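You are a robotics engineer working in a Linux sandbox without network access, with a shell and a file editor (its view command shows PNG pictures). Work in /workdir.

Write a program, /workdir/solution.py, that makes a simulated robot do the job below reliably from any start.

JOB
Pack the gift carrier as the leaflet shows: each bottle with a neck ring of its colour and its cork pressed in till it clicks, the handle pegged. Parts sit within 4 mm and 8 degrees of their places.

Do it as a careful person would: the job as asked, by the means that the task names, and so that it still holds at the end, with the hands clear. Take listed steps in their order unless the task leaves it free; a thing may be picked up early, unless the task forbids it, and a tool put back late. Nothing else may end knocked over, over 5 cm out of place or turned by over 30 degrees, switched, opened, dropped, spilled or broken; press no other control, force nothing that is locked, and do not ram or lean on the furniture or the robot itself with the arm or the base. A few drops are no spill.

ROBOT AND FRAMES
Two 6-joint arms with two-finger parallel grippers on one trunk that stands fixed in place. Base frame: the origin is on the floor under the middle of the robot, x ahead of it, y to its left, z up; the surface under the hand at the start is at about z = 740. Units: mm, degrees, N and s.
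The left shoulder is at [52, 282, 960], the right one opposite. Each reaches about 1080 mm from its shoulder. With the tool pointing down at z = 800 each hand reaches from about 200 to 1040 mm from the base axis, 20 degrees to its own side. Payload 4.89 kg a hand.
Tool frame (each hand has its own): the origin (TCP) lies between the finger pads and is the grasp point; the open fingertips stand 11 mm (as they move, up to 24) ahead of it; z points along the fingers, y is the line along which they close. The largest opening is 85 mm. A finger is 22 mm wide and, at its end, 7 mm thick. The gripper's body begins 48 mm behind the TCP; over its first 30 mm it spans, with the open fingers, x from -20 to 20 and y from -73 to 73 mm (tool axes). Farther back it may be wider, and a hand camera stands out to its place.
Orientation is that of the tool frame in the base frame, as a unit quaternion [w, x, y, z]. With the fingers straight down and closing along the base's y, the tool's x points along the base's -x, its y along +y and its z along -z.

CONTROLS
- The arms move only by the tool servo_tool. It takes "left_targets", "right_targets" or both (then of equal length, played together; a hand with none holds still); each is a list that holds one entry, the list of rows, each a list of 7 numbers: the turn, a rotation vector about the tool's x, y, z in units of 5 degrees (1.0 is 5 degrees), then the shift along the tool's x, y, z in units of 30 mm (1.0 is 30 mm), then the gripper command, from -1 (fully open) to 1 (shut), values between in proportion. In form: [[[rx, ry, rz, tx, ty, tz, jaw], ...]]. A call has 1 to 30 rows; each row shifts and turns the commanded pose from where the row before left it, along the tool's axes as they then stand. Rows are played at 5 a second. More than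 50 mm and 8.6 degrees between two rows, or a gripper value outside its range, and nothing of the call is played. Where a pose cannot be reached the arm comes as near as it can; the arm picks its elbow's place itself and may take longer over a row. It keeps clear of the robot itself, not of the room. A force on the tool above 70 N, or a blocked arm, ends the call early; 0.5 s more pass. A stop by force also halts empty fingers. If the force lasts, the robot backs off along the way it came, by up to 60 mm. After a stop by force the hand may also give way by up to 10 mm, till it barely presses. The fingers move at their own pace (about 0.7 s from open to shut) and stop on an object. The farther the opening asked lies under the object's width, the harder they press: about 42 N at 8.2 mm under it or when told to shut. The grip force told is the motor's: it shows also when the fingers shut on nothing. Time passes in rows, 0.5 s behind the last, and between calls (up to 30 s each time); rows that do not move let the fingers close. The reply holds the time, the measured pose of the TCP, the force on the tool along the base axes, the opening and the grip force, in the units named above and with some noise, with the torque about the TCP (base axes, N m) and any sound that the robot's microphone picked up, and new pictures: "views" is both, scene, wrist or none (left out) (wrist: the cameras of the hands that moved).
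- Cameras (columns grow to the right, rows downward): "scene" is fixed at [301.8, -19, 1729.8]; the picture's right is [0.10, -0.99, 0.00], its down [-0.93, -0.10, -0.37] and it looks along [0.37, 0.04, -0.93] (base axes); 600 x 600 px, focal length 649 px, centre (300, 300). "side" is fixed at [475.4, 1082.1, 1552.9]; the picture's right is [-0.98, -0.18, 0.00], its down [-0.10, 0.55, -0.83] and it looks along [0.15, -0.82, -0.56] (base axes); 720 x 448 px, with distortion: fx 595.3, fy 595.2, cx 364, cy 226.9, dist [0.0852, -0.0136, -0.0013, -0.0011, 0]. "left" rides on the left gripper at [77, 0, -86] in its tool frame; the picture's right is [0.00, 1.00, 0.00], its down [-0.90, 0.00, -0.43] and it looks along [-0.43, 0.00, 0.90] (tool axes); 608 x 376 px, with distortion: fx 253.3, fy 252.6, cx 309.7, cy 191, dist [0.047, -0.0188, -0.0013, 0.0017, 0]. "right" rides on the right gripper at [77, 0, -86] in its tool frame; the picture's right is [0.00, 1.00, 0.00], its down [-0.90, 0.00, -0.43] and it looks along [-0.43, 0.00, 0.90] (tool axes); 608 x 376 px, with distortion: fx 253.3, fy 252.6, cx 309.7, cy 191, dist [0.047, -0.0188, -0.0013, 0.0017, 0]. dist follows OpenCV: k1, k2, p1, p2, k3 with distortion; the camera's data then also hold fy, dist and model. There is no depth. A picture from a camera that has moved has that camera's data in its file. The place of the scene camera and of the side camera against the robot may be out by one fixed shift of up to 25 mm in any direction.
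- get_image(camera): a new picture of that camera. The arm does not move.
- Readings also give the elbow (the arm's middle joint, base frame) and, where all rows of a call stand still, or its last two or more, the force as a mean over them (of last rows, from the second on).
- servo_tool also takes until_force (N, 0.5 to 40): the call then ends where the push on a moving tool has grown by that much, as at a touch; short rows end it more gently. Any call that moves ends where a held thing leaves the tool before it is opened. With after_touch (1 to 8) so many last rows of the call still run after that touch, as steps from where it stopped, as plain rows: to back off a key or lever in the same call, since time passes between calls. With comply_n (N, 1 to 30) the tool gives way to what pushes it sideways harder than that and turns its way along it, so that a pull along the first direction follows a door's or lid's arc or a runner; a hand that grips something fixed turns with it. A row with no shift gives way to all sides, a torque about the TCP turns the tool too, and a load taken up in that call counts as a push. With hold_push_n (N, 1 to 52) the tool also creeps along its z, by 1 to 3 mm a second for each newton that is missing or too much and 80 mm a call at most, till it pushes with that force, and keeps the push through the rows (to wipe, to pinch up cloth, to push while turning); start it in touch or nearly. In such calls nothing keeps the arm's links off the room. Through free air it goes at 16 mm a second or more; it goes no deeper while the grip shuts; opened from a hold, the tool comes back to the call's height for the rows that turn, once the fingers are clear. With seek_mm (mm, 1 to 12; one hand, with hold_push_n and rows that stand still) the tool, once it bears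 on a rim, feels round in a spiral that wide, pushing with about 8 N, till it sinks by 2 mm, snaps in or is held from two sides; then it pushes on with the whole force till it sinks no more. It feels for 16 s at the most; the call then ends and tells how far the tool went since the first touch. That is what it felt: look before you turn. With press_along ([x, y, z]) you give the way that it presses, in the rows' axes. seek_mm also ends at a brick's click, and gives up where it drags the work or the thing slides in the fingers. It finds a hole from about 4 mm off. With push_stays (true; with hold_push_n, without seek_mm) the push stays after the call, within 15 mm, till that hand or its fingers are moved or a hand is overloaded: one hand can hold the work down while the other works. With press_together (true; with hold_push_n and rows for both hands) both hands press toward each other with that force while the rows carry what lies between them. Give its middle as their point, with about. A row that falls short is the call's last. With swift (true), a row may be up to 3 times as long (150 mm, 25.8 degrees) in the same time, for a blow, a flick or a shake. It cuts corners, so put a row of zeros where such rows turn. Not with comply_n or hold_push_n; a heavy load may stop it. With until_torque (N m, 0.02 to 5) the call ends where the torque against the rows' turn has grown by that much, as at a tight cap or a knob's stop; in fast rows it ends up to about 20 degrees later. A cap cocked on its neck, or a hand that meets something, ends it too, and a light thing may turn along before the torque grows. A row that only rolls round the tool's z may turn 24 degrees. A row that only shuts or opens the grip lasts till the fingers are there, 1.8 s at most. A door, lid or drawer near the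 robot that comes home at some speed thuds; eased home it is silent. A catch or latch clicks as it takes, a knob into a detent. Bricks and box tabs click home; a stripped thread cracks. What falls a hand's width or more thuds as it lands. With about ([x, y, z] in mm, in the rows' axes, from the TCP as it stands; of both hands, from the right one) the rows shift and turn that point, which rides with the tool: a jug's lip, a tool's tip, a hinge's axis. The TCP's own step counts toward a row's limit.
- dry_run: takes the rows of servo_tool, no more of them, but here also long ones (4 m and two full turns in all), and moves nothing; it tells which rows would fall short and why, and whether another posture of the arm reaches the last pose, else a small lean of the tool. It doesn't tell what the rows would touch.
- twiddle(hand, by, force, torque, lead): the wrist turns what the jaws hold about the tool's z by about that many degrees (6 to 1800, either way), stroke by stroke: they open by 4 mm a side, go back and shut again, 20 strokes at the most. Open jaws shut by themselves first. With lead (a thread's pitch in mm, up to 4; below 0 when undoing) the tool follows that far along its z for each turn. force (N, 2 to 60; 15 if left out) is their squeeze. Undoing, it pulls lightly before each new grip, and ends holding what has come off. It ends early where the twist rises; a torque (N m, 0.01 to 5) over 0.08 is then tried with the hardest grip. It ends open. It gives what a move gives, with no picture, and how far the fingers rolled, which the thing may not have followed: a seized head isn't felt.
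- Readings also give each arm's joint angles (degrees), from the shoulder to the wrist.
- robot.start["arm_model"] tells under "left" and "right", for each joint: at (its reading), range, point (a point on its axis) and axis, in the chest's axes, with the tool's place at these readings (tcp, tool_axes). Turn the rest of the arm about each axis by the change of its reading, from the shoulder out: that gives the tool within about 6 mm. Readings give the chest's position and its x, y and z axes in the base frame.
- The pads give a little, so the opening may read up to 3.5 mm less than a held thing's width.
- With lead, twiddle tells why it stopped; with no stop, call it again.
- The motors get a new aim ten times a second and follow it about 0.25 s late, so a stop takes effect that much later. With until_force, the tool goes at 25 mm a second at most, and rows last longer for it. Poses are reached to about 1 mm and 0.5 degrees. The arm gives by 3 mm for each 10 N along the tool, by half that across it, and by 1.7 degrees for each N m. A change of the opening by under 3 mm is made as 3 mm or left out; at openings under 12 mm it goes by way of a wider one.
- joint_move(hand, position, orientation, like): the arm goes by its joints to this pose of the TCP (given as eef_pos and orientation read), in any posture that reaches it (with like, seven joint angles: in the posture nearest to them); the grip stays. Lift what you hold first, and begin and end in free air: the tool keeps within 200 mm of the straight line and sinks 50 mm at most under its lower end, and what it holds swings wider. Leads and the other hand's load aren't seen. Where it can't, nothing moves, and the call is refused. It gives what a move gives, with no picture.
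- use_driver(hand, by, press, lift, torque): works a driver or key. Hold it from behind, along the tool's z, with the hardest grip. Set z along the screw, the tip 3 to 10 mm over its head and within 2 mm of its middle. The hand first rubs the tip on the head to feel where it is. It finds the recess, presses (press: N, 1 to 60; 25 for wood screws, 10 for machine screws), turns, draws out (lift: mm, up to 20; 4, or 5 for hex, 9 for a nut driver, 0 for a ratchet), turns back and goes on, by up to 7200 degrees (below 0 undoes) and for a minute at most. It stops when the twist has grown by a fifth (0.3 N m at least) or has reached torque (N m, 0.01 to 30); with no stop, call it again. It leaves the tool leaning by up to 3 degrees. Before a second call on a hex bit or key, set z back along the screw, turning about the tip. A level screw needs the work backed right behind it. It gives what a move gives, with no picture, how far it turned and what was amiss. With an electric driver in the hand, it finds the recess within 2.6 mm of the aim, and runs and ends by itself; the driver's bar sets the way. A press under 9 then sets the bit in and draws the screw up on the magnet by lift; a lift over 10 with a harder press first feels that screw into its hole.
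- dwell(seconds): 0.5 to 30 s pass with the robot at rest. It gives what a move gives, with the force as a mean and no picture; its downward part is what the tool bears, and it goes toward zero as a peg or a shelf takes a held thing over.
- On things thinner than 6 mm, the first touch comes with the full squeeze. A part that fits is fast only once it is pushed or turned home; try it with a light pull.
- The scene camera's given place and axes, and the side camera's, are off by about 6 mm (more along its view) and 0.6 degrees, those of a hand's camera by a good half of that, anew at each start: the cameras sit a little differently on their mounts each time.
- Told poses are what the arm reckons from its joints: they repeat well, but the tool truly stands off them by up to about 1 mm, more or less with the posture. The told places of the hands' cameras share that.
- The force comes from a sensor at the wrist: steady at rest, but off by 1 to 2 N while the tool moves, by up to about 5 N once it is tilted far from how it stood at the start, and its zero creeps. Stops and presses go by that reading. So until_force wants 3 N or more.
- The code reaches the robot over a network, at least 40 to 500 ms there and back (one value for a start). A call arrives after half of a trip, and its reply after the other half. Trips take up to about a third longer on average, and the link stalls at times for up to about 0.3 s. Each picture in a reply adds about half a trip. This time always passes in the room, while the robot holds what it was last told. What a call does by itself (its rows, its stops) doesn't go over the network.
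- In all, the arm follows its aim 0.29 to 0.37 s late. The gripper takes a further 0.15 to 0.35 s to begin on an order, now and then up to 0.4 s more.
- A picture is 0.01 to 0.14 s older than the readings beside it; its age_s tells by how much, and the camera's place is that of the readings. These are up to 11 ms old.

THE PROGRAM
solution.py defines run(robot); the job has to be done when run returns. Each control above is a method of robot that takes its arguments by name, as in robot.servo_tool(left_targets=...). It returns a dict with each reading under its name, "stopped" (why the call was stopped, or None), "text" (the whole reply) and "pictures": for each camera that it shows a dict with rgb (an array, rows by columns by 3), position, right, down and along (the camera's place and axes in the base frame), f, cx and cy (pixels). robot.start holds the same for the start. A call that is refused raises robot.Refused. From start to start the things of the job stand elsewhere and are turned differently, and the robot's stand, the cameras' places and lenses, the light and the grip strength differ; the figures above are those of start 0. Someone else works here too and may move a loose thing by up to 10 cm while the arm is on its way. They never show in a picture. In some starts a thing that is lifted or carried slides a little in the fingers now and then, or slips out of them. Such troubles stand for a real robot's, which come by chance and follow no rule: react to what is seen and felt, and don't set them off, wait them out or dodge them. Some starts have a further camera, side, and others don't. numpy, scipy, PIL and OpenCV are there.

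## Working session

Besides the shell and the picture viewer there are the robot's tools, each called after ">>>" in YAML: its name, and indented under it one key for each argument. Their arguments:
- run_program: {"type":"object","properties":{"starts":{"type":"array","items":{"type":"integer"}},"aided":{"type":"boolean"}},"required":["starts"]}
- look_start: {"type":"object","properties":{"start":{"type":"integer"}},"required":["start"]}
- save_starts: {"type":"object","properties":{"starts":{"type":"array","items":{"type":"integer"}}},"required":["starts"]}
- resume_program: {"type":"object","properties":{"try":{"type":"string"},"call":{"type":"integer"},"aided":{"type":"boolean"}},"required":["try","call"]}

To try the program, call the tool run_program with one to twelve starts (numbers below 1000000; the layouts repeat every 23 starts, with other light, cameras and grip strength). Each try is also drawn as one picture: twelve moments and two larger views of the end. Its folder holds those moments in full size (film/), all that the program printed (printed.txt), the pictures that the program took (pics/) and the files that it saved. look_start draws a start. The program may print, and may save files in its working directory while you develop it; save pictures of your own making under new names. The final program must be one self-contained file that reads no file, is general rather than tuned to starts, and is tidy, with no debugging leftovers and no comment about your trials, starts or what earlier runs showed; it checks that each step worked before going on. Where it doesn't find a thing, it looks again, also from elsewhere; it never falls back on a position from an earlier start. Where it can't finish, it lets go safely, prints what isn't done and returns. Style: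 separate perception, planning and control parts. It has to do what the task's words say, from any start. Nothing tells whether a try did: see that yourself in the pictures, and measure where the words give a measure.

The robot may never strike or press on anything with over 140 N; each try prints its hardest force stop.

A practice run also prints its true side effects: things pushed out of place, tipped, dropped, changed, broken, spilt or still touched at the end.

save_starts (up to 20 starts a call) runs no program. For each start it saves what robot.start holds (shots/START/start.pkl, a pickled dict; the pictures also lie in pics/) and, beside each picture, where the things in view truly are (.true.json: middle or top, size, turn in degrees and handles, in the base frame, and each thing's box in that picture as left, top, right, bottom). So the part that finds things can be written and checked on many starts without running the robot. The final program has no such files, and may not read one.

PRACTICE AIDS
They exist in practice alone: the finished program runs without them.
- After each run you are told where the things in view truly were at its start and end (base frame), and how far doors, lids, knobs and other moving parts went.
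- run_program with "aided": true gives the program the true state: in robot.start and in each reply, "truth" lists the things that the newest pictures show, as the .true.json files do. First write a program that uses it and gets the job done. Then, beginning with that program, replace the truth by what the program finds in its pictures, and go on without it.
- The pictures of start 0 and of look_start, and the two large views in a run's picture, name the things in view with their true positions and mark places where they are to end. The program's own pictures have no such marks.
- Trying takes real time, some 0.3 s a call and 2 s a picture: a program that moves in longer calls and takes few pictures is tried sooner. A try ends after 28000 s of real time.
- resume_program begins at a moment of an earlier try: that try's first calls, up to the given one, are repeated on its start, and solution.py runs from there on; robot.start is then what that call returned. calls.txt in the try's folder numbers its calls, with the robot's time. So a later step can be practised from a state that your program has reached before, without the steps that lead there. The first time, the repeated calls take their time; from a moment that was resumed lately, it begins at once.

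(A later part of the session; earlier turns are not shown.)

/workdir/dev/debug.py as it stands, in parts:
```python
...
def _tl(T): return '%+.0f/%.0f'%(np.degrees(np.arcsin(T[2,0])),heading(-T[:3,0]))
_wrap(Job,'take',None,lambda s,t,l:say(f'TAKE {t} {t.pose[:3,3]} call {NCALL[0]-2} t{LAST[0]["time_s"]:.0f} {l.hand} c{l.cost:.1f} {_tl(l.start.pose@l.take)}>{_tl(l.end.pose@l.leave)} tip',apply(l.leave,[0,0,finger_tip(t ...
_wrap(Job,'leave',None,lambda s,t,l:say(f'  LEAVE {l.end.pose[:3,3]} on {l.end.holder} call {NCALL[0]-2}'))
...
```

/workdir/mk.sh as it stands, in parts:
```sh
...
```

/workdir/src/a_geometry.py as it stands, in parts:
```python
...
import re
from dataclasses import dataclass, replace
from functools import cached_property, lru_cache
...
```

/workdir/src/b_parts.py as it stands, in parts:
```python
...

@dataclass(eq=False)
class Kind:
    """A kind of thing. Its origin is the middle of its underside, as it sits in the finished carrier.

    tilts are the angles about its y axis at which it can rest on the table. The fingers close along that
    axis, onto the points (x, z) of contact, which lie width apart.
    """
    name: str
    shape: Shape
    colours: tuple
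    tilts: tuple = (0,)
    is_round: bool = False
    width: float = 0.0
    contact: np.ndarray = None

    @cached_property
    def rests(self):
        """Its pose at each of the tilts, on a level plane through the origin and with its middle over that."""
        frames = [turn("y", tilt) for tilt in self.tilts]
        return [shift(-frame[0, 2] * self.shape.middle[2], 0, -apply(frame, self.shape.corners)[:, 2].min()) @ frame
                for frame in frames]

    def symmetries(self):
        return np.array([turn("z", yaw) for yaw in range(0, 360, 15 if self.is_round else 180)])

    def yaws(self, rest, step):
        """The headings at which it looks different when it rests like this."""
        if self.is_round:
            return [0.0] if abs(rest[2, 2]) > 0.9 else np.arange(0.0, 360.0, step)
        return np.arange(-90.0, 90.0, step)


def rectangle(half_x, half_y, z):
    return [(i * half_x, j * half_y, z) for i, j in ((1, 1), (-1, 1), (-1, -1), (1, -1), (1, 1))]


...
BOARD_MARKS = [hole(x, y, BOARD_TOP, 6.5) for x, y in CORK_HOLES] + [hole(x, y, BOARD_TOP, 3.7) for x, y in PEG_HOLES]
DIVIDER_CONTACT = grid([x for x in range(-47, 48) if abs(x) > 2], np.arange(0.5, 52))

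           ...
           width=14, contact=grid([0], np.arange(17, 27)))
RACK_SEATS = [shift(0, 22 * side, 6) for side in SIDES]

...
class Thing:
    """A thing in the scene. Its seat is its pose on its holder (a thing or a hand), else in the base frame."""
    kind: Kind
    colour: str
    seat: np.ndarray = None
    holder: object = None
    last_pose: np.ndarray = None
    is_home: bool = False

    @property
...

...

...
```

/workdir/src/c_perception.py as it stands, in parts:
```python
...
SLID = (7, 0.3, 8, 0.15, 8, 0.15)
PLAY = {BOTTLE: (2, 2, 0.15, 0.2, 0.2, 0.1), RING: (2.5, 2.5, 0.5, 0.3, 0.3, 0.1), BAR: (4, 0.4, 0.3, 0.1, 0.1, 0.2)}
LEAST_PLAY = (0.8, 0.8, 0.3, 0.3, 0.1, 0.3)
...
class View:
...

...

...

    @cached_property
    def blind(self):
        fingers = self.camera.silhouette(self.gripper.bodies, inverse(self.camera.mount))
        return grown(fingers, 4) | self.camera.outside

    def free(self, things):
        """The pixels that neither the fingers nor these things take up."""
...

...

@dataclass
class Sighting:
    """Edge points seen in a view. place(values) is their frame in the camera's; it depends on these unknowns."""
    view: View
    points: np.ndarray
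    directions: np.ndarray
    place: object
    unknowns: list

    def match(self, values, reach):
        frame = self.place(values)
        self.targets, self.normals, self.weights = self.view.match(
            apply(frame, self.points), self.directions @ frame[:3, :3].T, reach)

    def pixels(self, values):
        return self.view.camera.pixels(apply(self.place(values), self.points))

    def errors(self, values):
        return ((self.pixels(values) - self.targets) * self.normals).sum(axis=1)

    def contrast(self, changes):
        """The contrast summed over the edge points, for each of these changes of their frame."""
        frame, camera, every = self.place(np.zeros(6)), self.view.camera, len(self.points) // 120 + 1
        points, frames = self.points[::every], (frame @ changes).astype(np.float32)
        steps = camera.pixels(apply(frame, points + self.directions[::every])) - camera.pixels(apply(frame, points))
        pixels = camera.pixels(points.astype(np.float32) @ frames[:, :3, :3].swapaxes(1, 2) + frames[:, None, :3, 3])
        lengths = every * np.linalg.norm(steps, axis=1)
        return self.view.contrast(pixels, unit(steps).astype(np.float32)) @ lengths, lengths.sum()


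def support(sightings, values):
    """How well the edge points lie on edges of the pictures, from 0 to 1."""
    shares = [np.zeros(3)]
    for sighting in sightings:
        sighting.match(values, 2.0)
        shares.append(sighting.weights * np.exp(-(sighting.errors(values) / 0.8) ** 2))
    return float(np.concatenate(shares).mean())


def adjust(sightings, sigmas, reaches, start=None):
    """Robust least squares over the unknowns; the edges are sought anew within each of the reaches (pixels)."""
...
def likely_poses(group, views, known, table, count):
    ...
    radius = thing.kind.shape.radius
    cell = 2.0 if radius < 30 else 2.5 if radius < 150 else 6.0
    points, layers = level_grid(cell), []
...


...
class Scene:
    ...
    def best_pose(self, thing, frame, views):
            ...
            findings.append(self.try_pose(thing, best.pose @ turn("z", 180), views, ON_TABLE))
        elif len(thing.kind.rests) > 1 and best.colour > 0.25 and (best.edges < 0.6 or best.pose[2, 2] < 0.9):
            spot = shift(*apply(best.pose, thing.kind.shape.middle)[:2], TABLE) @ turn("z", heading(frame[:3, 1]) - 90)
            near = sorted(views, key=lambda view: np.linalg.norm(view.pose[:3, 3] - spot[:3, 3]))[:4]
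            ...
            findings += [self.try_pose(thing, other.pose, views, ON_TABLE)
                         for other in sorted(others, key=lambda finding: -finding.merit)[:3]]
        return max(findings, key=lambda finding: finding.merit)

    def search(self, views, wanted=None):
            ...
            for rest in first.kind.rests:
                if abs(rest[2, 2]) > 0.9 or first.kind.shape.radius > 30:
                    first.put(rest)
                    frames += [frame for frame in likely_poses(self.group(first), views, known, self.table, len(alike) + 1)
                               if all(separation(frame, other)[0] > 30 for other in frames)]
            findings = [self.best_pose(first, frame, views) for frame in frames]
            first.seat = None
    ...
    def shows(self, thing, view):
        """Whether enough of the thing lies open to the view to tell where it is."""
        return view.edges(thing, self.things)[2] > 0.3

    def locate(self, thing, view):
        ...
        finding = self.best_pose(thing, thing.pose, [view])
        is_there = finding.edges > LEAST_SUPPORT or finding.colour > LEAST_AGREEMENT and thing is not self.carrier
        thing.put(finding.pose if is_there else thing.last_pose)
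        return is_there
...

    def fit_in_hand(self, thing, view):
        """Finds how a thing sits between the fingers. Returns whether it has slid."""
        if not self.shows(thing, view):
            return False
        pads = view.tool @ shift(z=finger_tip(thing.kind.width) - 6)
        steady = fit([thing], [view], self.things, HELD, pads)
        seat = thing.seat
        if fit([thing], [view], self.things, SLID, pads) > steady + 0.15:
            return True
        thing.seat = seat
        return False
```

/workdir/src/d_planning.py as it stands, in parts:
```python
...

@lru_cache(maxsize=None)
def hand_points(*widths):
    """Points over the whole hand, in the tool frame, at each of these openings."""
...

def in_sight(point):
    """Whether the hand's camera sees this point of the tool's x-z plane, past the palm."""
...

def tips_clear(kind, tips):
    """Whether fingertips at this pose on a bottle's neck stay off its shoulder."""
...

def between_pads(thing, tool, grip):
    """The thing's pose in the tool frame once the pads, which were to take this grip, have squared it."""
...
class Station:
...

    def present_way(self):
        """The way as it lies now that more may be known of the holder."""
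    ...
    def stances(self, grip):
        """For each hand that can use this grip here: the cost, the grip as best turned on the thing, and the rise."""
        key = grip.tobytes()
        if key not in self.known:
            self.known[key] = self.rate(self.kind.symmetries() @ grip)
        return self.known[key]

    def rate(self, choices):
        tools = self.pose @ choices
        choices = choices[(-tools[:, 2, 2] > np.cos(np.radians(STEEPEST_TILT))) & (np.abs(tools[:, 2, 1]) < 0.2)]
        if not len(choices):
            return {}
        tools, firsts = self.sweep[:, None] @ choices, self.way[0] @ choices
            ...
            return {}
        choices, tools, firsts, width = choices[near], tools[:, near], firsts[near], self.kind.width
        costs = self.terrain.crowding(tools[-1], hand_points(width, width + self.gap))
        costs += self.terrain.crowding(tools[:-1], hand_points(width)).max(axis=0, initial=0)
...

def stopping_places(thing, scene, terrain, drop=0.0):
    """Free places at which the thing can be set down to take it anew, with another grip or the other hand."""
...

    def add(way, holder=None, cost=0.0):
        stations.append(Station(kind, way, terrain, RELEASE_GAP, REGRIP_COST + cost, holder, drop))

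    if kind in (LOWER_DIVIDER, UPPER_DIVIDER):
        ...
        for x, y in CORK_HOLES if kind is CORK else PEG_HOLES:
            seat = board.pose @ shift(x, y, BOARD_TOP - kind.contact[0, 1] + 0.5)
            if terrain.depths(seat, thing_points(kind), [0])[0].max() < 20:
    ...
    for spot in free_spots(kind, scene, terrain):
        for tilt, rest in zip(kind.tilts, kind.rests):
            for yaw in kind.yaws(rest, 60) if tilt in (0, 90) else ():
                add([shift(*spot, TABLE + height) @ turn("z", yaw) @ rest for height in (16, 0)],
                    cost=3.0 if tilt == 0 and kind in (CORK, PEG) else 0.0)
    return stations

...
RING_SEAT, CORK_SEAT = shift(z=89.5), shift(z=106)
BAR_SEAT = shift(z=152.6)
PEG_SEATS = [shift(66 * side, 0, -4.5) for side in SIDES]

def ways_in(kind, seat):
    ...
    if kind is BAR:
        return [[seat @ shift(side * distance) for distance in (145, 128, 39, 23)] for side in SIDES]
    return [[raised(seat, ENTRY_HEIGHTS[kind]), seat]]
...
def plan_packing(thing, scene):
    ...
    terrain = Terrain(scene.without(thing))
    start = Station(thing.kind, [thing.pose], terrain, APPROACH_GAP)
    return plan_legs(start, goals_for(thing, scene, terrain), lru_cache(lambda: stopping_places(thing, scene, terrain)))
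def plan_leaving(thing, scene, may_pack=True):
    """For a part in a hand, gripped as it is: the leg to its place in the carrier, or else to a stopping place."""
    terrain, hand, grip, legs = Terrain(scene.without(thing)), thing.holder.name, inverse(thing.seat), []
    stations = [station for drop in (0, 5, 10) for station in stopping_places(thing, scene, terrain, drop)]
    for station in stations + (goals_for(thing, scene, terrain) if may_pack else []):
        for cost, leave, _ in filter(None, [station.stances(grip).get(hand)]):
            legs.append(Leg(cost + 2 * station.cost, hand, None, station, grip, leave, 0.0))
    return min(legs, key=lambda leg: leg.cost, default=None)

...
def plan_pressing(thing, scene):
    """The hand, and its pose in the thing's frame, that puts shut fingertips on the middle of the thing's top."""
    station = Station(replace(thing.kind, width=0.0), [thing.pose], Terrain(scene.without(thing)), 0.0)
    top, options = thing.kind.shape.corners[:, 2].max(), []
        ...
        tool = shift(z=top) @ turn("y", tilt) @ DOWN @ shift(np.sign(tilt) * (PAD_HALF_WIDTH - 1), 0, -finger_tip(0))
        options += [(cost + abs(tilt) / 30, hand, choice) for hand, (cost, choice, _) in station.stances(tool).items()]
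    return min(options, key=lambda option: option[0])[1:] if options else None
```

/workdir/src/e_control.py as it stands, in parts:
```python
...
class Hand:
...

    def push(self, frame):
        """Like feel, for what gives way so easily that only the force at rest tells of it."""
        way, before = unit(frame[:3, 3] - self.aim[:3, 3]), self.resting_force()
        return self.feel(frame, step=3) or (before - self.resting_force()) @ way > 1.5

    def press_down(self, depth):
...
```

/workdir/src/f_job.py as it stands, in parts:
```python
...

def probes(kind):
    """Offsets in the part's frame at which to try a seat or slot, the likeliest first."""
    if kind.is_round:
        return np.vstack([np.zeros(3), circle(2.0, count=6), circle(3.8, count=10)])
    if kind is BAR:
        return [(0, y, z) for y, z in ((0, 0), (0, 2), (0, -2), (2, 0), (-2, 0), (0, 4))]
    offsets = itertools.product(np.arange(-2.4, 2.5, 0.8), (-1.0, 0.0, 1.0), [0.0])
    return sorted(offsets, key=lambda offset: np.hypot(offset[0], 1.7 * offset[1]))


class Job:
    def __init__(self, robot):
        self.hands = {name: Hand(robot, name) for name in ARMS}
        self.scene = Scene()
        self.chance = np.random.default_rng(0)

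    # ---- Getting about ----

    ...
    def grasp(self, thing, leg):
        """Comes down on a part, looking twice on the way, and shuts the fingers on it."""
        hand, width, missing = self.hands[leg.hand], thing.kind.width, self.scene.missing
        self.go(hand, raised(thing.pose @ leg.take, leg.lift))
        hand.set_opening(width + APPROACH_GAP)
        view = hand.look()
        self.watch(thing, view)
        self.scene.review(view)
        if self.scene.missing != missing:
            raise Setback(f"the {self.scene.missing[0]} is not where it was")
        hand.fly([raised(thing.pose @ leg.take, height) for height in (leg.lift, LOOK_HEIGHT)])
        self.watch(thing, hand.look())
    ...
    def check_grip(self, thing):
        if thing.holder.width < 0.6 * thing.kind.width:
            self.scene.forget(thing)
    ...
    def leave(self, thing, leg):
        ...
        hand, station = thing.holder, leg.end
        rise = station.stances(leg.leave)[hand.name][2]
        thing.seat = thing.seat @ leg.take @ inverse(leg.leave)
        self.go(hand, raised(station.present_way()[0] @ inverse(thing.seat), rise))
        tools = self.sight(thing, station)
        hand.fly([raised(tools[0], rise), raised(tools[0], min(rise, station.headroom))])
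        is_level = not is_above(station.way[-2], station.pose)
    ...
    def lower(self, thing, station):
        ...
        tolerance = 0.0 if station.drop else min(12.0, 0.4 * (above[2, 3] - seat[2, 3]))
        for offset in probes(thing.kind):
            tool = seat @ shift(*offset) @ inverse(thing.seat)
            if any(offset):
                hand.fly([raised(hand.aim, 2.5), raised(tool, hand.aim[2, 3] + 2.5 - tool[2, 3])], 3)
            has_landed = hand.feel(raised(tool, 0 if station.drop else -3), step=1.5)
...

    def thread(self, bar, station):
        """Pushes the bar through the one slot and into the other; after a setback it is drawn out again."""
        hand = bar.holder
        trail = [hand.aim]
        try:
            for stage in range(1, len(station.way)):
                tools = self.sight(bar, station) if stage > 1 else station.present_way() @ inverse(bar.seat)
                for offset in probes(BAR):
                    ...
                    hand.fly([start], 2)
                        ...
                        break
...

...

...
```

View /workdir/v/a.png

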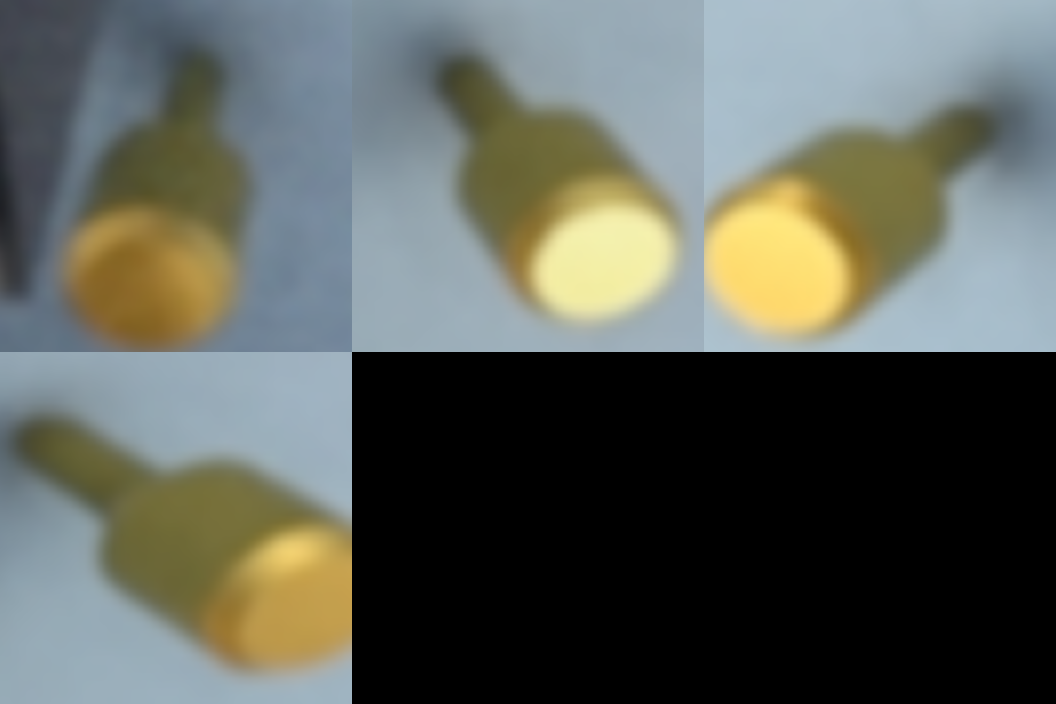

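```bash
cd /workdir && cp -r src src_014 && python3 - <<'EOF'
def edit(p,*pairs):
    s=open(p).read()
    for a,b in zip(pairs[::2],pairs[1::2]):
        assert s.count(a)==1,(p,a[:70],s.count(a))
        s=s.replace(a,b)
    open(p,'w').write(s)
def between_(p,a,b,new):
    s=open(p).read(); i=s.index(a); j=s.index(b,i) if b else len(s); open(p,'w').write(s[:i]+new+s[j:])
open('ed.py','w').write('''def edit(p,*pairs):
    s=open(p).read()
    for a,b in zip(pairs[::2],pairs[1::2]):
        assert s.count(a)==1,(p,a[:70],s.count(a))
        s=s.replace(a,b)
    open(p,'w').write(s)
def span(p,a,b,new):
    s=open(p).read(); i=s.index(a); j=s.index(b,i) if b else len(s); open(p,'w').write(s[:i]+new+s[j:])
A,B,C,D,E,F=['/workdir/src/'+n+'.py' for n in ('a_geometry','b_parts','c_perception','d_planning','e_control','f_job')]
''')
EOF
python3 - <<'EOF'
import sys; sys.path.insert(0,'/workdir')
from ed import *
edit(A,'from dataclasses import dataclass, replace','from dataclasses import dataclass')
span(B,'@dataclass(eq=False)\nclass Kind','    def symmetries(self)','''@dataclass(eq=False)
class Hold:
    """Where fingers can take a thing: they close along its y axis onto the points (x, z) of contact, width apart."""
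    width: float
    contact: np.ndarray
    steepest: int = 60


@dataclass(eq=False)
class Kind:
    """A kind of thing. Its origin is the middle of its underside, as it sits in the finished carrier.

    tilts are the angles about its y axis at which it can rest on the table.
    """
    name: str
    shape: Shape
    colours: tuple
    holds: tuple = ()
    tilts: tuple = (0,)
    is_round: bool = False

    @property
    def is_small(self):
        return self.shape.radius < 30

    @cached_property
    def rests(self):
        """Its pose at each of the tilts, on a level plane through the origin and with its middle over that."""
        frames = [turn("y", tilt) for tilt in self.tilts]
        return [shift(-frame[0, 2] * self.shape.middle[2], 0, -apply(frame, self.shape.corners)[:, 2].min()) @ frame
                for frame in frames]

''')
span(B,'DIVIDER_CONTACT =','RACK_SEATS =','''DIVIDER_HOLDS = (Hold(5, grid([x for x in range(-47, 48) if abs(x) > 2], np.arange(0.5, 52))),)


def axis(low, high):
    return grid([0], np.arange(low + 0.5, high))


LEAFLET = Kind("leaflet", leaflet_shape(), ("paper",))
CARRIER = Kind("carrier", carrier_shape(), ("light wood",))
BOARD = Kind("board", slab_shape(97.5, 44, BOARD_TOP, BOARD_MARKS), ("light wood",))
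RACK = Kind("rack", slab_shape(58, 38, RACK_TOP), ("wood",))
LOWER_DIVIDER = Kind("slot-up divider", divider_shape(True), ("dark wood",), DIVIDER_HOLDS)
UPPER_DIVIDER = Kind("slot-down divider", divider_shape(False), ("dark wood",), DIVIDER_HOLDS)
BOTTLE = Kind("bottle", bottle_shape(), ("red", "yellow"), (Hold(18, axis(94, 120)), Hold(42, axis(30, 62))),
              (0, 90), is_round=True)
RING = Kind("ring", ring_shape(), ("red", "yellow"), (Hold(32, axis(0, 12)),), is_round=True)
CORK = Kind("cork", stopper_shape(5.8, 4.5, 14, 12, 26, 2.1), ("dark wood",), (Hold(24, axis(14, 26), 150),),
            (0, 64, 90, 180), is_round=True)
BAR = Kind("handle bar", bar_shape(), ("dark wood",), (Hold(16, grid(np.arange(-72.5, 73), np.arange(0.5, 12))),))
PEG = Kind("peg", stopper_shape(3, 1.6, 15, 7, 27.3, 2.0), ("brass",), (Hold(14, axis(15, 27), 150),),
           (0, 72, 90, 180), is_round=True)
''')
edit(B,'''    """A thing in the scene. Its seat is its pose on its holder (a thing or a hand), else in the base frame."""''',
'''    """A thing in the scene. Its seat is its pose on its holder (a thing or a hand), else in the base frame.

    width is its width between the fingers that took it last.
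    """''','''    last_pose: np.ndarray = None
''','''    last_pose: np.ndarray = None
    width: float = 0.0
''')
edit(B,'def axis(low, high):','def axis_points(low, high):')
s=open(B).read().replace(' axis(',' axis_points(');open(B,'w').write(s)

edit(C,'BAR: (4, 0.4,','BAR: (8, 0.4,',
'''    cell = 2.0 if radius < 30 else''','''    cell = 2.0 if thing.kind.is_small else''',
'''        elif len(thing.kind.rests) > 1 and best.colour > 0.25 and (best.edges < 0.6 or best.pose[2, 2] < 0.9):
''','''        elif thing.kind in (CORK, PEG) and best.colour > 0.25 and (best.edges < 0.6 or best.pose[2, 2] < 0.9):
''',
'''                         for other in sorted(others, key=lambda finding: -finding.merit)[:3]]
        return max(findings, key=lambda finding: finding.merit)
''','''                         for other in sorted(others, key=lambda finding: -finding.merit)[:3]]
        return max(findings, key=lambda finding: finding.merit + 0.07 * (abs(finding.pose[2, 2] - frame[2, 2]) < 0.1))
''',
'''                if abs(rest[2, 2]) > 0.9 or first.kind.shape.radius > 30:
                    first.put(rest)
                    frames += [frame for frame in likely_poses(self.group(first), views, known, self.table, len(alike) + 1)
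                               if all(separation(frame, other)[0] > 30 for other in frames)]
''','''                if abs(rest[2, 2]) > 0.9 or not first.kind.is_small:
                    first.put(rest)
                    frames += [frame for frame in likely_poses(self.group(first), views, known, self.table, len(alike) + 1)
                               if not first.kind.is_small or all(separation(frame, other)[0] > 30 for other in frames)]
''',
'''        return view.edges(thing, self.things)[2] > 0.3
''','''        points, _, share = view.edges(thing, self.things)
        return share > 0.3 or thing is self.carrier and len(points) > 80
''',
'''        is_there = finding.edges > LEAST_SUPPORT or finding.colour > LEAST_AGREEMENT and thing is not self.carrier
''','''        least = LEAST_AGREEMENT if separation(finding.pose, thing.last_pose)[0] > 3 else LEAST_AGREEMENT / 2
        is_there = finding.edges > LEAST_SUPPORT or finding.colour > least and thing is not self.carrier
''')
span(C,'    def fit_in_hand',None,'''    def fit_in_hand(self, thing, view):
        """Finds how a thing sits between the fingers. Returns whether it has slid.

        A change of size alone is no proof of that, since a dim rim makes a thing look smaller.
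        """
        if not self.shows(thing, view):
            return False
        pads = view.tool @ shift(z=finger_tip(thing.width) - 6)
        steady = fit([thing], [view], self.things, HELD, pads)
        seat, before = thing.seat, apply(thing.pose, thing.kind.shape.corners)
        gain = fit([thing], [view], self.things, SLID, pads) - steady
        across = np.cross(apply(thing.pose, thing.kind.shape.corners) - before, unit(before - view.pose[:3, 3]))
        if gain > 0.15 and np.linalg.norm(across, axis=1).max() > 1.8:
            return True
        thing.seat = seat
        return False
''')

span(D,'@lru_cache(maxsize=None)\ndef grips','def in_sight','''@dataclass(eq=False)
class Grip:
    """A tool pose in a thing's frame, with the thing's width between the fingers."""
    pose: np.ndarray
    width: float
    cost: float = 0.0


@lru_cache(maxsize=None)
def grips(kind):
    """The grips that hold a thing of this kind well, the cheapest first."""
    return sorted((grip for hold in kind.holds for grip in grips_on(kind, hold)), key=lambda grip: grip.cost)


def grips_on(kind, hold):
    low, high = hold.contact.min(axis=0), hold.contact.max(axis=0)
    middle, size = (low + high) / 2, high - low
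    xs = middle[0] + (np.arange(-7.5, 7.6, 2.5) if kind.is_round else np.linspace(-1, 1, 35) * (size[0] / 2 + 1))
    zs = np.arange(max(low[1] - 5, high[1] - 19), high[1] + 1, 1.5 if size[1] < 15 else 3.0)
    wanted = min(size[1] + 1, 16) * (1 if kind.is_round else 2 * PAD_HALF_WIDTH)
    for tilt, x, z in itertools.product(range(-hold.steepest, hold.steepest + 1, 10), xs, zs):
        tips = shift(x, 0, z if abs(tilt) <= 90 else 2 * middle[1] - z) @ turn("y", tilt) @ DOWN
        tool = tips @ shift(z=-finger_tip(hold.width))
        on_pad = apply(inverse(tips), np.insert(hold.contact, 1, 0, axis=1))[:, ::2]
        held = on_pad[(np.abs(on_pad[:, 0]) < PAD_HALF_WIDTH - (2.5 if kind.is_round else 0)) & (on_pad[:, 1] < -0.5)]
        share = (len(held) / wanted) ** (1 if kind.is_round else 0.6)
        if share > 0.48 and (kind is not BOTTLE or clears(kind, tool @ shift(z=4), hold.width + 3)):
            cost = 3 * max(0.0, 1 - share) + 10 * max(0.0, 0.7 - share) + 1.5 * np.sin(np.radians(tilt)) ** 2
            cost += abs(held[:, 0].mean()) / 6 if kind.is_round else abs(x) / 100
            if kind is BAR and abs(x) > 20 and not in_sight(apply(inverse(tool), (-81 * np.sign(x), 0, 6))):
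                cost += 4
            yield Grip(tool, hold.width, cost)


''')
span(D,'def tips_clear','def between_pads','''def clears(kind, tool, opening):
    """Whether a hand at this pose in a thing's frame stays off the thing."""
    points = apply(tool, hand_points(opening))
    return all(body.distance(points).min() > 0.8 for body in kind.shape.solids)


''')
edit(D,'''    def present_way(self):''','''    @cached_property
    def for_taking(self):
        """The station at which a thing that was left here is taken again."""
        return Station(self.kind, [raised(self.pose, -self.drop)], self.terrain, APPROACH_GAP)

    def present_way(self):''',
'''        key = grip.tobytes()
        if key not in self.known:
            self.known[key] = self.rate(self.kind.symmetries() @ grip)
        return self.known[key]

    def rate(self, choices):
        tools = self.pose @ choices
        choices = choices[(-tools[:, 2, 2] > np.cos(np.radians(STEEPEST_TILT))) & (np.abs(tools[:, 2, 1]) < 0.2)]
        if not len(choices):
''','''        if grip not in self.known:
            self.known[grip] = self.rate(self.kind.symmetries() @ grip.pose, grip.width)
        return self.known[grip]

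    def rate(self, choices, width):
        tools = self.pose @ choices
        overhang = tools[:, :3, 3] + finger_tip(width) * tools[:, :3, 2] - apply(self.pose, self.kind.shape.middle)
        is_steady = (np.linalg.norm(overhang[:, :2], axis=1) < 25) | (self.kind is not BOTTLE)
        is_upright = (-tools[:, 2, 2] > np.cos(np.radians(STEEPEST_TILT))) & (np.abs(tools[:, 2, 1]) < 0.2)
        choices = choices[is_steady & is_upright]
        if not len(choices):
''',
'''        choices, tools, firsts, width = choices[near], tools[:, near], firsts[near], self.kind.width
''','''        choices, tools, firsts = choices[near], tools[:, near], firsts[near]
''')
span(D,'@dataclass\nclass Leg','def stopping_places','''@dataclass
class Leg:
    """One hand carries the thing with one grip, given as it is turned on the thing at either end.

    lift and hover are the heights over the two ends from which the hand looks first.
    """
    cost: float
    hand: str
    width: float
    end: Station
    take: np.ndarray
    lift: float
    leave: np.ndarray
    hover: float


def best_leg(start, end, limit=np.inf):
    best = None
    for grip in grips(start.kind):
        if grip.cost >= limit:
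            break
        takes = start.stances(grip)
        for hand, (leave_cost, *leaving) in (end.stances(grip) if takes else {}).items():
            if hand in takes:
                take_cost, *taking = takes[hand]
                if grip.cost + take_cost + leave_cost < limit:
                    limit = grip.cost + take_cost + leave_cost
                    best = Leg(limit, hand, grip.width, end, *taking, *leaving)
    return best


def plan_legs(start, goals, stops):
    """The cheapest chain of legs from the start to one of the goals, by way of the stops if need be."""
    best, limit = None, np.inf
    chains = {start: (0.0, [])}
    for _ in range(3):
        for (station, (cost, legs)), goal in itertools.product(chains.items(), goals):
            leg = best_leg(station, goal, limit - cost - goal.cost)
            if leg:
                best, limit = legs + [leg], cost + leg.cost + goal.cost
        longer = {}
        for station, (cost, legs) in chains.items():
            for stop in stops() if limit > cost + REGRIP_COST + 2 else ():
                known = longer.get(stop.for_taking, (np.inf,))[0]
                leg = best_leg(station, stop, min(limit, known) - cost - stop.cost - 2)
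                if leg:
                    longer[stop.for_taking] = (cost + leg.cost + stop.cost, legs + [leg])
        chains = longer
    return best


''')
edit(D,'''    def add(way, holder=None, cost=0.0):
        stations.append(Station(kind, way, terrain, RELEASE_GAP, REGRIP_COST + cost, holder, drop))
''','''    def add(way, holder=None, cost=0.0, least_drop=0.0):
        stations.append(Station(kind, way, terrain, RELEASE_GAP, REGRIP_COST + cost, holder, max(drop, least_drop)))
''',
'BOARD_TOP - kind.contact[0, 1] + 0.5)','BOARD_TOP - kind.holds[0].contact[0, 1] + 0.5)',
'''        for tilt, rest in zip(kind.tilts, kind.rests):
            for yaw in kind.yaws(rest, 60) if tilt in (0, 90) else ():
                add([shift(*spot, TABLE + height) @ turn("z", yaw) @ rest for height in (16, 0)],
                    cost=3.0 if tilt == 0 and kind in (CORK, PEG) else 0.0)
''','''        above, on = (shift(*spot, TABLE + height) for height in (16, 0))
        for yaw in kind.yaws(kind.rests[0], 60):
            add([above @ turn("z", yaw), on @ turn("z", yaw)], cost=3.0 if kind in (CORK, PEG) else 0.0)
        for yaw in range(0, 360, 60) if kind in (CORK, PEG) else ():
            add([frame @ turn("z", yaw) @ kind.rests[kind.tilts.index(90)] for frame in (above, on)], least_drop=4.0)
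''',
'BAR_SEAT = shift(z=152.6)','BAR_SEAT = shift(z=152.3)','shift(66 * side, 0, -4.5)','shift(66 * side, 0, -3)',
'for distance in (145, 128, 39, 23)]','for distance in (145, 128, 98, 68, 39, 23)]',
'''    terrain, hand, grip, legs = Terrain(scene.without(thing)), thing.holder.name, inverse(thing.seat), []
''','''    terrain, hand, legs = Terrain(scene.without(thing)), thing.holder.name, []
    grip = Grip(inverse(thing.seat), thing.width)
''',
'''        for cost, leave, _ in filter(None, [station.stances(grip).get(hand)]):
            legs.append(Leg(cost + 2 * station.cost, hand, None, station, grip, leave, 0.0))
''','''        if hand in station.stances(grip):
            cost, *leaving = station.stances(grip)[hand]
            legs.append(Leg(cost + 2 * station.cost, hand, grip.width, station, grip.pose, 0.0, *leaving))
''',
'Station(replace(thing.kind, width=0.0), [thing.pose]','Station(thing.kind, [thing.pose]',
'''        options += [(cost + abs(tilt) / 30, hand, choice) for hand, (cost, choice, _) in station.stances(tool).items()]
''','''        options += [(cost + abs(tilt) / 30, hand, choice)
                    for hand, (cost, choice, _) in station.stances(Grip(tool, 0.0)).items()]
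''')

edit(E,'''    def push(self, frame):
        """Like feel, for what gives way so easily that only the force at rest tells of it."""
        way, before = unit(frame[:3, 3] - self.aim[:3, 3]), self.resting_force()
        return self.feel(frame, step=3) or (before - self.resting_force()) @ way > 1.5
''','''    def push(self, frame, free):
        """Like feel, also for what gives way so easily that only the force at rest, against the free one, tells of it."""
        way = unit(frame[:3, 3] - self.aim[:3, 3])
        return self.feel(frame, step=3) or (free - self.resting_force()) @ way > 1.8
''')

span(F,'def probes','class Job','''def probes(kind):
    """Changes of a part's pose with which to try its seat, the likeliest first."""
    if kind.is_round:
        offsets = np.vstack([np.zeros(3), circle(2.0, count=6), circle(3.8, count=10), circle(5.6, count=14)])
    else:
        offsets = sorted(itertools.product(np.arange(-2.4, 2.5, 0.8), (-1.0, 0.0, 1.0), [0.0]),
                         key=lambda offset: np.hypot(offset[0], 1.7 * offset[1]))
    return [pose(offset) for offset in offsets]


def bar_probes(is_entering):
    """The same for the bar: it is shifted before the first slot, and swung about that once it is in."""
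    steps = [(0, 0), (0, 1), (0, -1), (1, 0), (-1, 0), (0, 2), (0, -2)]
    return [shift(0, 2 * y, 2 * z) if is_entering else turn("y", 1.3 * z) @ turn("z", 1.3 * y) for y, z in steps]


''')
edit(F,'self.hands[leg.hand], thing.kind.width, self.scene.missing','self.hands[leg.hand], leg.width, self.scene.missing',
'''            hand.set_opening(width + APPROACH_GAP)
            raise Setback(f"the fingers missed the {thing}")
        thing.holder, thing.seat = hand, between_pads(thing, hand.pose, leg.take)
''','''            hand.set_opening(width + APPROACH_GAP)
            hand.fly([raised(hand.aim, LOOK_HEIGHT)], 15)
            if thing.holder is None:
                self.scene.forget(thing)
            raise Setback(f"the fingers missed the {thing}")
        thing.holder, thing.seat, thing.width = hand, between_pads(thing, hand.pose, leg.take), width
''','0.6 * thing.kind.width','0.6 * thing.width',
'''        rise = station.stances(leg.leave)[hand.name][2]
''','',
'inverse(thing.seat), rise))','inverse(thing.seat), leg.hover))',
'hand.fly([raised(tools[0], rise), raised(tools[0], min(rise, station.headroom))])','hand.fly([raised(tools[0], leg.hover), raised(tools[0], min(leg.hover, station.headroom))])',
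'''        for offset in probes(thing.kind):
            tool = seat @ shift(*offset) @ inverse(thing.seat)
            if any(offset):
''','''        for attempt, probe in enumerate(probes(thing.kind)):
            tool = seat @ probe @ inverse(thing.seat)
            if attempt:
''','hand.set_opening(thing.kind.width + RELEASE_GAP)','hand.set_opening(thing.width + RELEASE_GAP)',
'hand.set_opening(BAR.width + RELEASE_GAP)','hand.set_opening(bar.width + RELEASE_GAP)')
span(F,'    def thread','    def release','''    def thread(self, bar, station):
        """Pushes the bar through the one slot and into the other; after a setback it is drawn out again."""
        hand = bar.holder
        free, trail = hand.resting_force(), [hand.aim]
        try:
            for stage in range(1, len(station.way)):
                self.push_on(bar, station, stage, free)
                trail.append(hand.aim)
        except Setback:
            if bar.holder is hand:
                hand.follow(trail[::-1], 4)
            raise

    def push_on(self, bar, station, stage, free):
        """One stage of that. The probe that got through, and any sideways force, tell how the bar truly sits."""
        hand = bar.holder
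        for probe in bar_probes(stage == 1):
            way = station.present_way()
            start, end = way[stage - 1:stage + 1] @ probe @ inverse(bar.seat)
            hand.fly([start], 2)
            if not hand.push(end, free):
                pressure = (hand.force - free) @ way[stage][:3, :3] * (0, 1, 1)
                ease = 0.4 * (pressure - pressure.clip(-0.4, 0.4))
                bar.seat = inverse(moved(end, way[stage][:3, :3] @ ease.clip(-1, 1))) @ way[stage]
                return
            self.check_grip(bar)
            hand.fly([start], 3)
            self.watch(station.holder, hand.look())
        raise Setback(f"the {bar} does not go through its slots")

''')
edit('/workdir/dev/debug.py','{_tl(l.start.pose@l.take)}','{_tl(t.pose@l.take)}','finger_tip(t.kind.width)','finger_tip(l.width)')
s=open('/workdir/t12.py').read()
s=s.replace("            d=''\n","            d=''; P=t.pose\n").replace('l.start.pose','P').replace('w=kind.width','w=l.width').replace("(' NOROUTE' if not(r1 and r2) else '')","(' NOROUTE' if not(r1 and r2) else ''); P=l.end.for_taking.pose")
s=s.replace("t.put(legs[-1].end.pose,legs[-1].end.holder)","t.put(legs[-1].end.for_taking.pose@(shift(-(inverse(sc.carrier.pose)@legs[-1].end.pose)[0,3]) if kind is BAR else np.eye(4)),legs[-1].end.holder)")
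open('/workdir/t12.py','w').write(s)
EOF
cd /workdir; sh mk.sh; export OMP_NUM_THREADS=1 OPENBLAS_NUM_THREADS=1; time timeout 570 python3 t12.py 2>&1 | cut -c1-260
```

```text
== 0
   slot-up divider [567. 284.] 10.7s | l c3.6 +0/-88>-0/-91 tip[-17.   0.  44.] r1,3 0.1s
   cork [531. -35.] 25.4s | l c5.7 -30/-165>+60/-180 tip[ 5. -1. 18.] r2,3 0.1s | r c4.0 +60/-0>-30/89 tip[ 0.  0. 12.] r1,3 0.2s
   handle bar [793. 227.] 6.3s | l c6.0 -20/-163>-20/-91 tip[52. -0.  6.] r2,3 0.3s
   peg [527.  16.] 12.0s | l c4.5 +10/-60>+10/-91 tip[-4.  6. 20.] r2,3 0.1s
== 1
   peg [632. -68.] 10.7s | l c4.6 +10/-15>+10/-91 tip[-7.  2. 18.] r1,3 0.2s
== 2
   slot-up divider [757. 354.] 10.6s | l c3.6 +0/82>-0/-83 tip[-17.   0.  44.] r1,3 0.1s
   handle bar [935. -33.] 5.8s | r c6.0 +40/-99>+40/-83 tip[-56.   0.   9.] r1,3 0.2s
== 3
   slot-up divider [643. 372.] 10.9s | l c3.6 +0/58>+0/79 tip[-17.   0.  44.] r1,3 0.1s
== 4
   slot-up divider at [751. 221. 745.] yaw -86 NO PLAN 16s
   peg [857. 159.] 10.9s | l c6.0 +10/60>+10/90 tip[ 3.  4. 16.] r1,3 0.2s
== 5
   handle bar at [998. -74. 740.] yaw 86 NO PLAN 2s
   peg [ 525. -248.] 11.3s | r c4.5 +10/-30>+10/105 tip[-6.  4. 20.] r2,3 0.1s
== 6
   slot-up divider [639. 178.] 10.8s | l c3.7 +0/74>-0/-89 tip[-17.   0.  44.] r1,3 0.1s
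   yellow ring [ 938. -102.] 1.4s | r c6.4 +10/-150>+10/-119 tip[6. 4. 4.] r3,2 0.1s
   peg [ 927. -172.] 10.9s | r c4.8 +10/-135>+10/91 tip[ 5.  5. 20.] r2,4 0.1s
== 7
   slot-up divider [635. 331.] 11.0s | l c3.6 +0/111>+0/22 tip[17. -0. 44.] r1,3 0.1s
   peg [812.  86.] 10.4s | l c4.5 +10/75>+10/22 tip[-2. -7. 20.] r1,3 0.2s
== 8
   slot-up divider [645. 137.] 10.4s | l c3.9 +0/85>-0/-92 tip[-17.   0.  44.] r1,3 0.1s
   handle bar [975.  14.] 3.9s | l c6.8 +60/106>+60/88 tip[-52.   0.  12.] r3,3 0.1s
   peg [910. -40.] 10.4s | r c6.3 +20/-120>+20/-92 tip[ 4.  6. 21.] r1,3 0.2s
== 9
   slot-up divider [699. 217.] 11.9s | l c4.7 +0/77>+0/-91 tip[-17.   0.  44.] r1,3 0.1s
== 10
   yellow ring [ 802. -344.] 7.9s | l c9.1 +50/120>+50/118 tip[ 2. -4. 10.] r3,3 0.3s
   peg [516. -87.] 5.8s | l c7.2 -20/-45>-20/-2 tip[ 5. -5. 21.] r1,3 0.2s
== 11
   slot-up divider [606. 237.] 10.8s | r c3.6 +0/85>+0/133 tip[-17.   0.  44.] r1,3 0.1s
   peg [ 547. -277.] 12.2s | r c4.5 +10/-60>+10/133 tip[-4.  6. 20.] r2,3 0.1s
== 12
   slot-up divider [588. 235.] 11.3s | l c3.7 +0/105>+0/-100 tip[14. -0. 44.] r1,3 0.1s
   peg [ 642. -129.] 10.9s | l c4.6 +10/-30>+10/-100 tip[-6.  4. 18.] r1,3 0.2s
== 13
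   slot-up divider at [646. 304. 745.] yaw 71 NO PLAN 12s
   slot-down divider [688. 289.] 6.0s | l c6.4 +30/71>+30/81 tip[25.  0. 38.] r1,0 2.3s NOROUTE
   red bottle [879. 312.] 2.7s | l c2.5 +30/90>+30/141 tip[ -0.  -2. 104.] r0,3 1.8s NOROUTE
real	9m30.011s
user	0m0.265s
sys	0m0.043s
```

```bash
cd /workdir; pkill -f t12.py; grep -A4 '^== \(4\|13\|19\)$' plan_all.txt | cut -c1-220; cat > t24.py <<'EOF'
from lib import *
import t8
for s in (4,13):
    sc=t8.load(s); t=sc.of(LOWER_DIVIDER)[0]; ter=Terrain(sc.without(t))
    print(s,'carrier',sc.carrier.pose[:3,3],heading(sc.carrier.pose[:3,0]),'leaflet',sc.of(LEAFLET)[0].pose[:3,3],heading(sc.of(LEAFLET)[0].pose[:3,0]))
    start=Station(t.kind,[t.pose],ter,APPROACH_GAP); G=goals_for(t,sc,ter)
    f=lambda g:(int(round(np.degrees(np.arcsin(g.pose[0,2])))),)+tuple(apply(g.pose,[0,0,finger_tip(5)])[::2].round().astype(int).tolist())
    print(' start',len([g for g in grips(t.kind) if start.stances(g)]),set(h for g in grips(t.kind) for h in start.stances(g)))
    for go in G: print(' goal',[(f(g),list(go.stances(g))) for g in grips(t.kind) if go.stances(g)][:12])
    print(' near',[(str(o),o.pose[:2,3].round()) for o in sc.things if np.linalg.norm(o.pose[:2,3]-t.pose[:2,3])<150])
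EOF
OMP_NUM_THREADS=1 timeout 300 python3 t24.py
```

```text
== 4
   slot-up divider [751. 221.] 13.4s | l c5.8 -10/94>-10/-90 tip[ 3. -0. 50.] r1,3 0.2s
   cork [ 822. -356.] 23.7s | r c3.2 +10/-3>+10/-0 tip[ 8.  0. 18.] r3,3 0.1s | r c4.1 +60/-0>-30/75 tip[ 0.  0. 12.] r3,3 0.1s
   cork [1028. -181.] 1.8s | r c4.9 +30/-148>+30/120 tip[ 0. -0. 12.] r4,0 1.9s NOROUTE
   handle bar [ 916. -208.] 10.5s | r c3.8 -0/-87>+0/-90 tip[74.  0.  3.] r3,2 0.2s
--
== 13
   slot-down divider [688. 289.] 7.1s | l c5.1 +30/70>+30/81 tip[25.  0. 38.] r3,0 2.1s NOROUTE
   red bottle [880. 312.] 1.3s | l c2.5 +30/92>+30/141 tip[ -0.  -2. 104.] r0,3 2.6s NOROUTE
   handle bar [ 854. -136.] 68.2s | r c1.1 +10/-92>+10/30 tip[0. 0. 6.] r1,3 0.2s | l c3.5 +0/30>-0/-9 tip[-74.   0.   2.] r1,2 0.2s
== 14
--
== 19
   cork [999.  41.] 1.1s | r c4.6 +40/-134>+40/179 tip[ 2.  2. 15.] r1,0 1.8s NOROUTE
== 20
   slot-up divider [652. 324.] 21.3s | l c1.4 +0/-91>+0/97 tip[-14.   0.  50.] r1,3 0.5s
   slot-down divider [696. 323.] 30.0s | l c1.5 +10/-91>+10/7 tip[31.  0. 44.] r3,3 0.6s
4 carrier [851.91 -32.55 739.5 ] -90.44756365083136 leaflet [1083.51   91.08  740.02] -3.8050122462995426
 start 2275 {'right', 'left'}
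 goal [((0, -14, 44), ['right']), ((0, -17, 44), ['right']), ((0, -20, 44), ['right']), ((0, -23, 44), ['right']), ((0, -25, 44), ['right'])]
 goal []
 near [('rack', array([772., 222.])), ('red bottle', array([842., 330.])), ('peg', array([857., 159.])), ('slot-up divider', array([751., 221.])), ('slot-down divider', array([794., 224.]))]
13 carrier [937.71 172.23 739.47] -9.392725163668587 leaflet [1031.44  200.82  739.99] 2.465061372562701
 start 2297 {'right', 'left'}
 goal []
 goal []
 near [('rack', array([667., 297.])), ('yellow bottle', array([776., 270.])), ('peg', array([571., 305.])), ('slot-up divider', array([646., 304.])), ('slot-down divider', array([688., 289.]))]
```

```bash
cd /workdir && cat > t24.py <<'EOF'
from lib import *
import t8
for s in (4,13):
    sc=t8.load(s); t=sc.of(LOWER_DIVIDER)[0]; ter=Terrain(sc.without(t)); G=goals_for(t,sc,ter)
    start=Station(t.kind,[t.pose],ter,APPROACH_GAP)
    for g in grips(t.kind):
        tip=apply(g.pose,[0,0,finger_tip(5)])
        if abs(g.pose[0,2])<.01 and abs(tip[2]-44.5)<.1 and abs(tip[0]+17)<1.5:
            for go in G:
                for ch in t.kind.symmetries()@g.pose:
                    tools=go.sweep@ch; ends=np.concatenate([tools,[raised(go.way[0]@ch,go.headroom)]])
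                    print(s,'head',round(go.headroom),'crowd',ter.crowding(tools[-1],hand_points(5,14)).round(1),ter.crowding(tools[:-1],hand_points(5)).round(1),{n:(a.solve(ends)[0].round().tolist(),ter.slack(a,ends).min().round()) for n,a in ARMS.items()})
            for ch in t.kind.symmetries()@g.pose:
                T=t.pose@ch; print('  start',ter.crowding(T,hand_points(5,21)),{n:a.solve(T[None])[0].round().tolist() for n,a in ARMS.items()},list(start.stances(g)))
EOF
OMP_NUM_THREADS=1 timeout 300 python3 t24.py | sed 's/np.float64//g'
```

```text
4 head 54 crowd 0.4 [0.  0.  0.1 0. ] {'left': ([-14.0, -6.0, 1.0, 7.0, 17.0, -31.0], (-31.0)), 'right': ([1.0, 8.0, 16.0, 22.0, 31.0, -16.0], (-16.0))}
4 head 54 crowd 0.4 [0.  0.  0.1 0. ] {'left': ([-21.0, -16.0, -11.0, -8.0, 0.0, -37.0], (-37.0)), 'right': ([24.0, 29.0, 34.0, 38.0, 47.0, 7.0], (7.0))}
4 head 54 crowd 0.4 [0.  0.  0.1 0. ] {'left': ([-5.0, 0.0, 5.0, 9.0, 17.0, -22.0], (-22.0)), 'right': ([10.0, 15.0, 20.0, 23.0, 31.0, -7.0], (-7.0))}
4 head 54 crowd 0.4 [0.  0.  0.1 0. ] {'left': ([-29.0, -22.0, -15.0, -9.0, 0.0, -46.0], (-46.0)), 'right': ([15.0, 23.0, 30.0, 37.0, 47.0, -2.0], (-2.0))}
  start 0.0 {'left': [210.0], 'right': [-31.0]} ['left']
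  start 0.0 {'left': [198.0], 'right': [-10.0]} ['left']
13 head 54 crowd 0.4 [0.  0.  0.1 0. ] {'left': ([-1.0, 6.0, 12.0, 17.0, 26.0, -18.0], (-18.0)), 'right': ([-152.0, -146.0, -139.0, -134.0, -126.0, -167.0], (-167.0))}
13 head 54 crowd 0.4 [0.  0.  0.1 0. ] {'left': ([-33.0, -27.0, -21.0, -16.0, -18.0, -49.0], (-49.0)), 'right': ([-168.0, -164.0, -160.0, -157.0, -151.0, -182.0], (-182.0))}
13 head 54 crowd 0.4 [0.  0.  0.1 0. ] {'left': ([-2.0, 5.0, 12.0, 17.0, 26.0, -19.0], (-19.0)), 'right': ([-145.0, -140.0, -136.0, -133.0, -126.0, -159.0], (-159.0))}
13 head 54 crowd 0.4 [0.  0.  0.1 0. ] {'left': ([-32.0, -26.0, -21.0, -23.0, -18.0, -48.0], (-48.0)), 'right': ([-175.0, -169.0, -163.0, -158.0, -151.0, -189.0], (-189.0))}
  start 0.0 {'left': [268.0], 'right': [6.0]} ['left']
  start 0.0 {'left': [179.0], 'right': [-26.0]} ['left']
```

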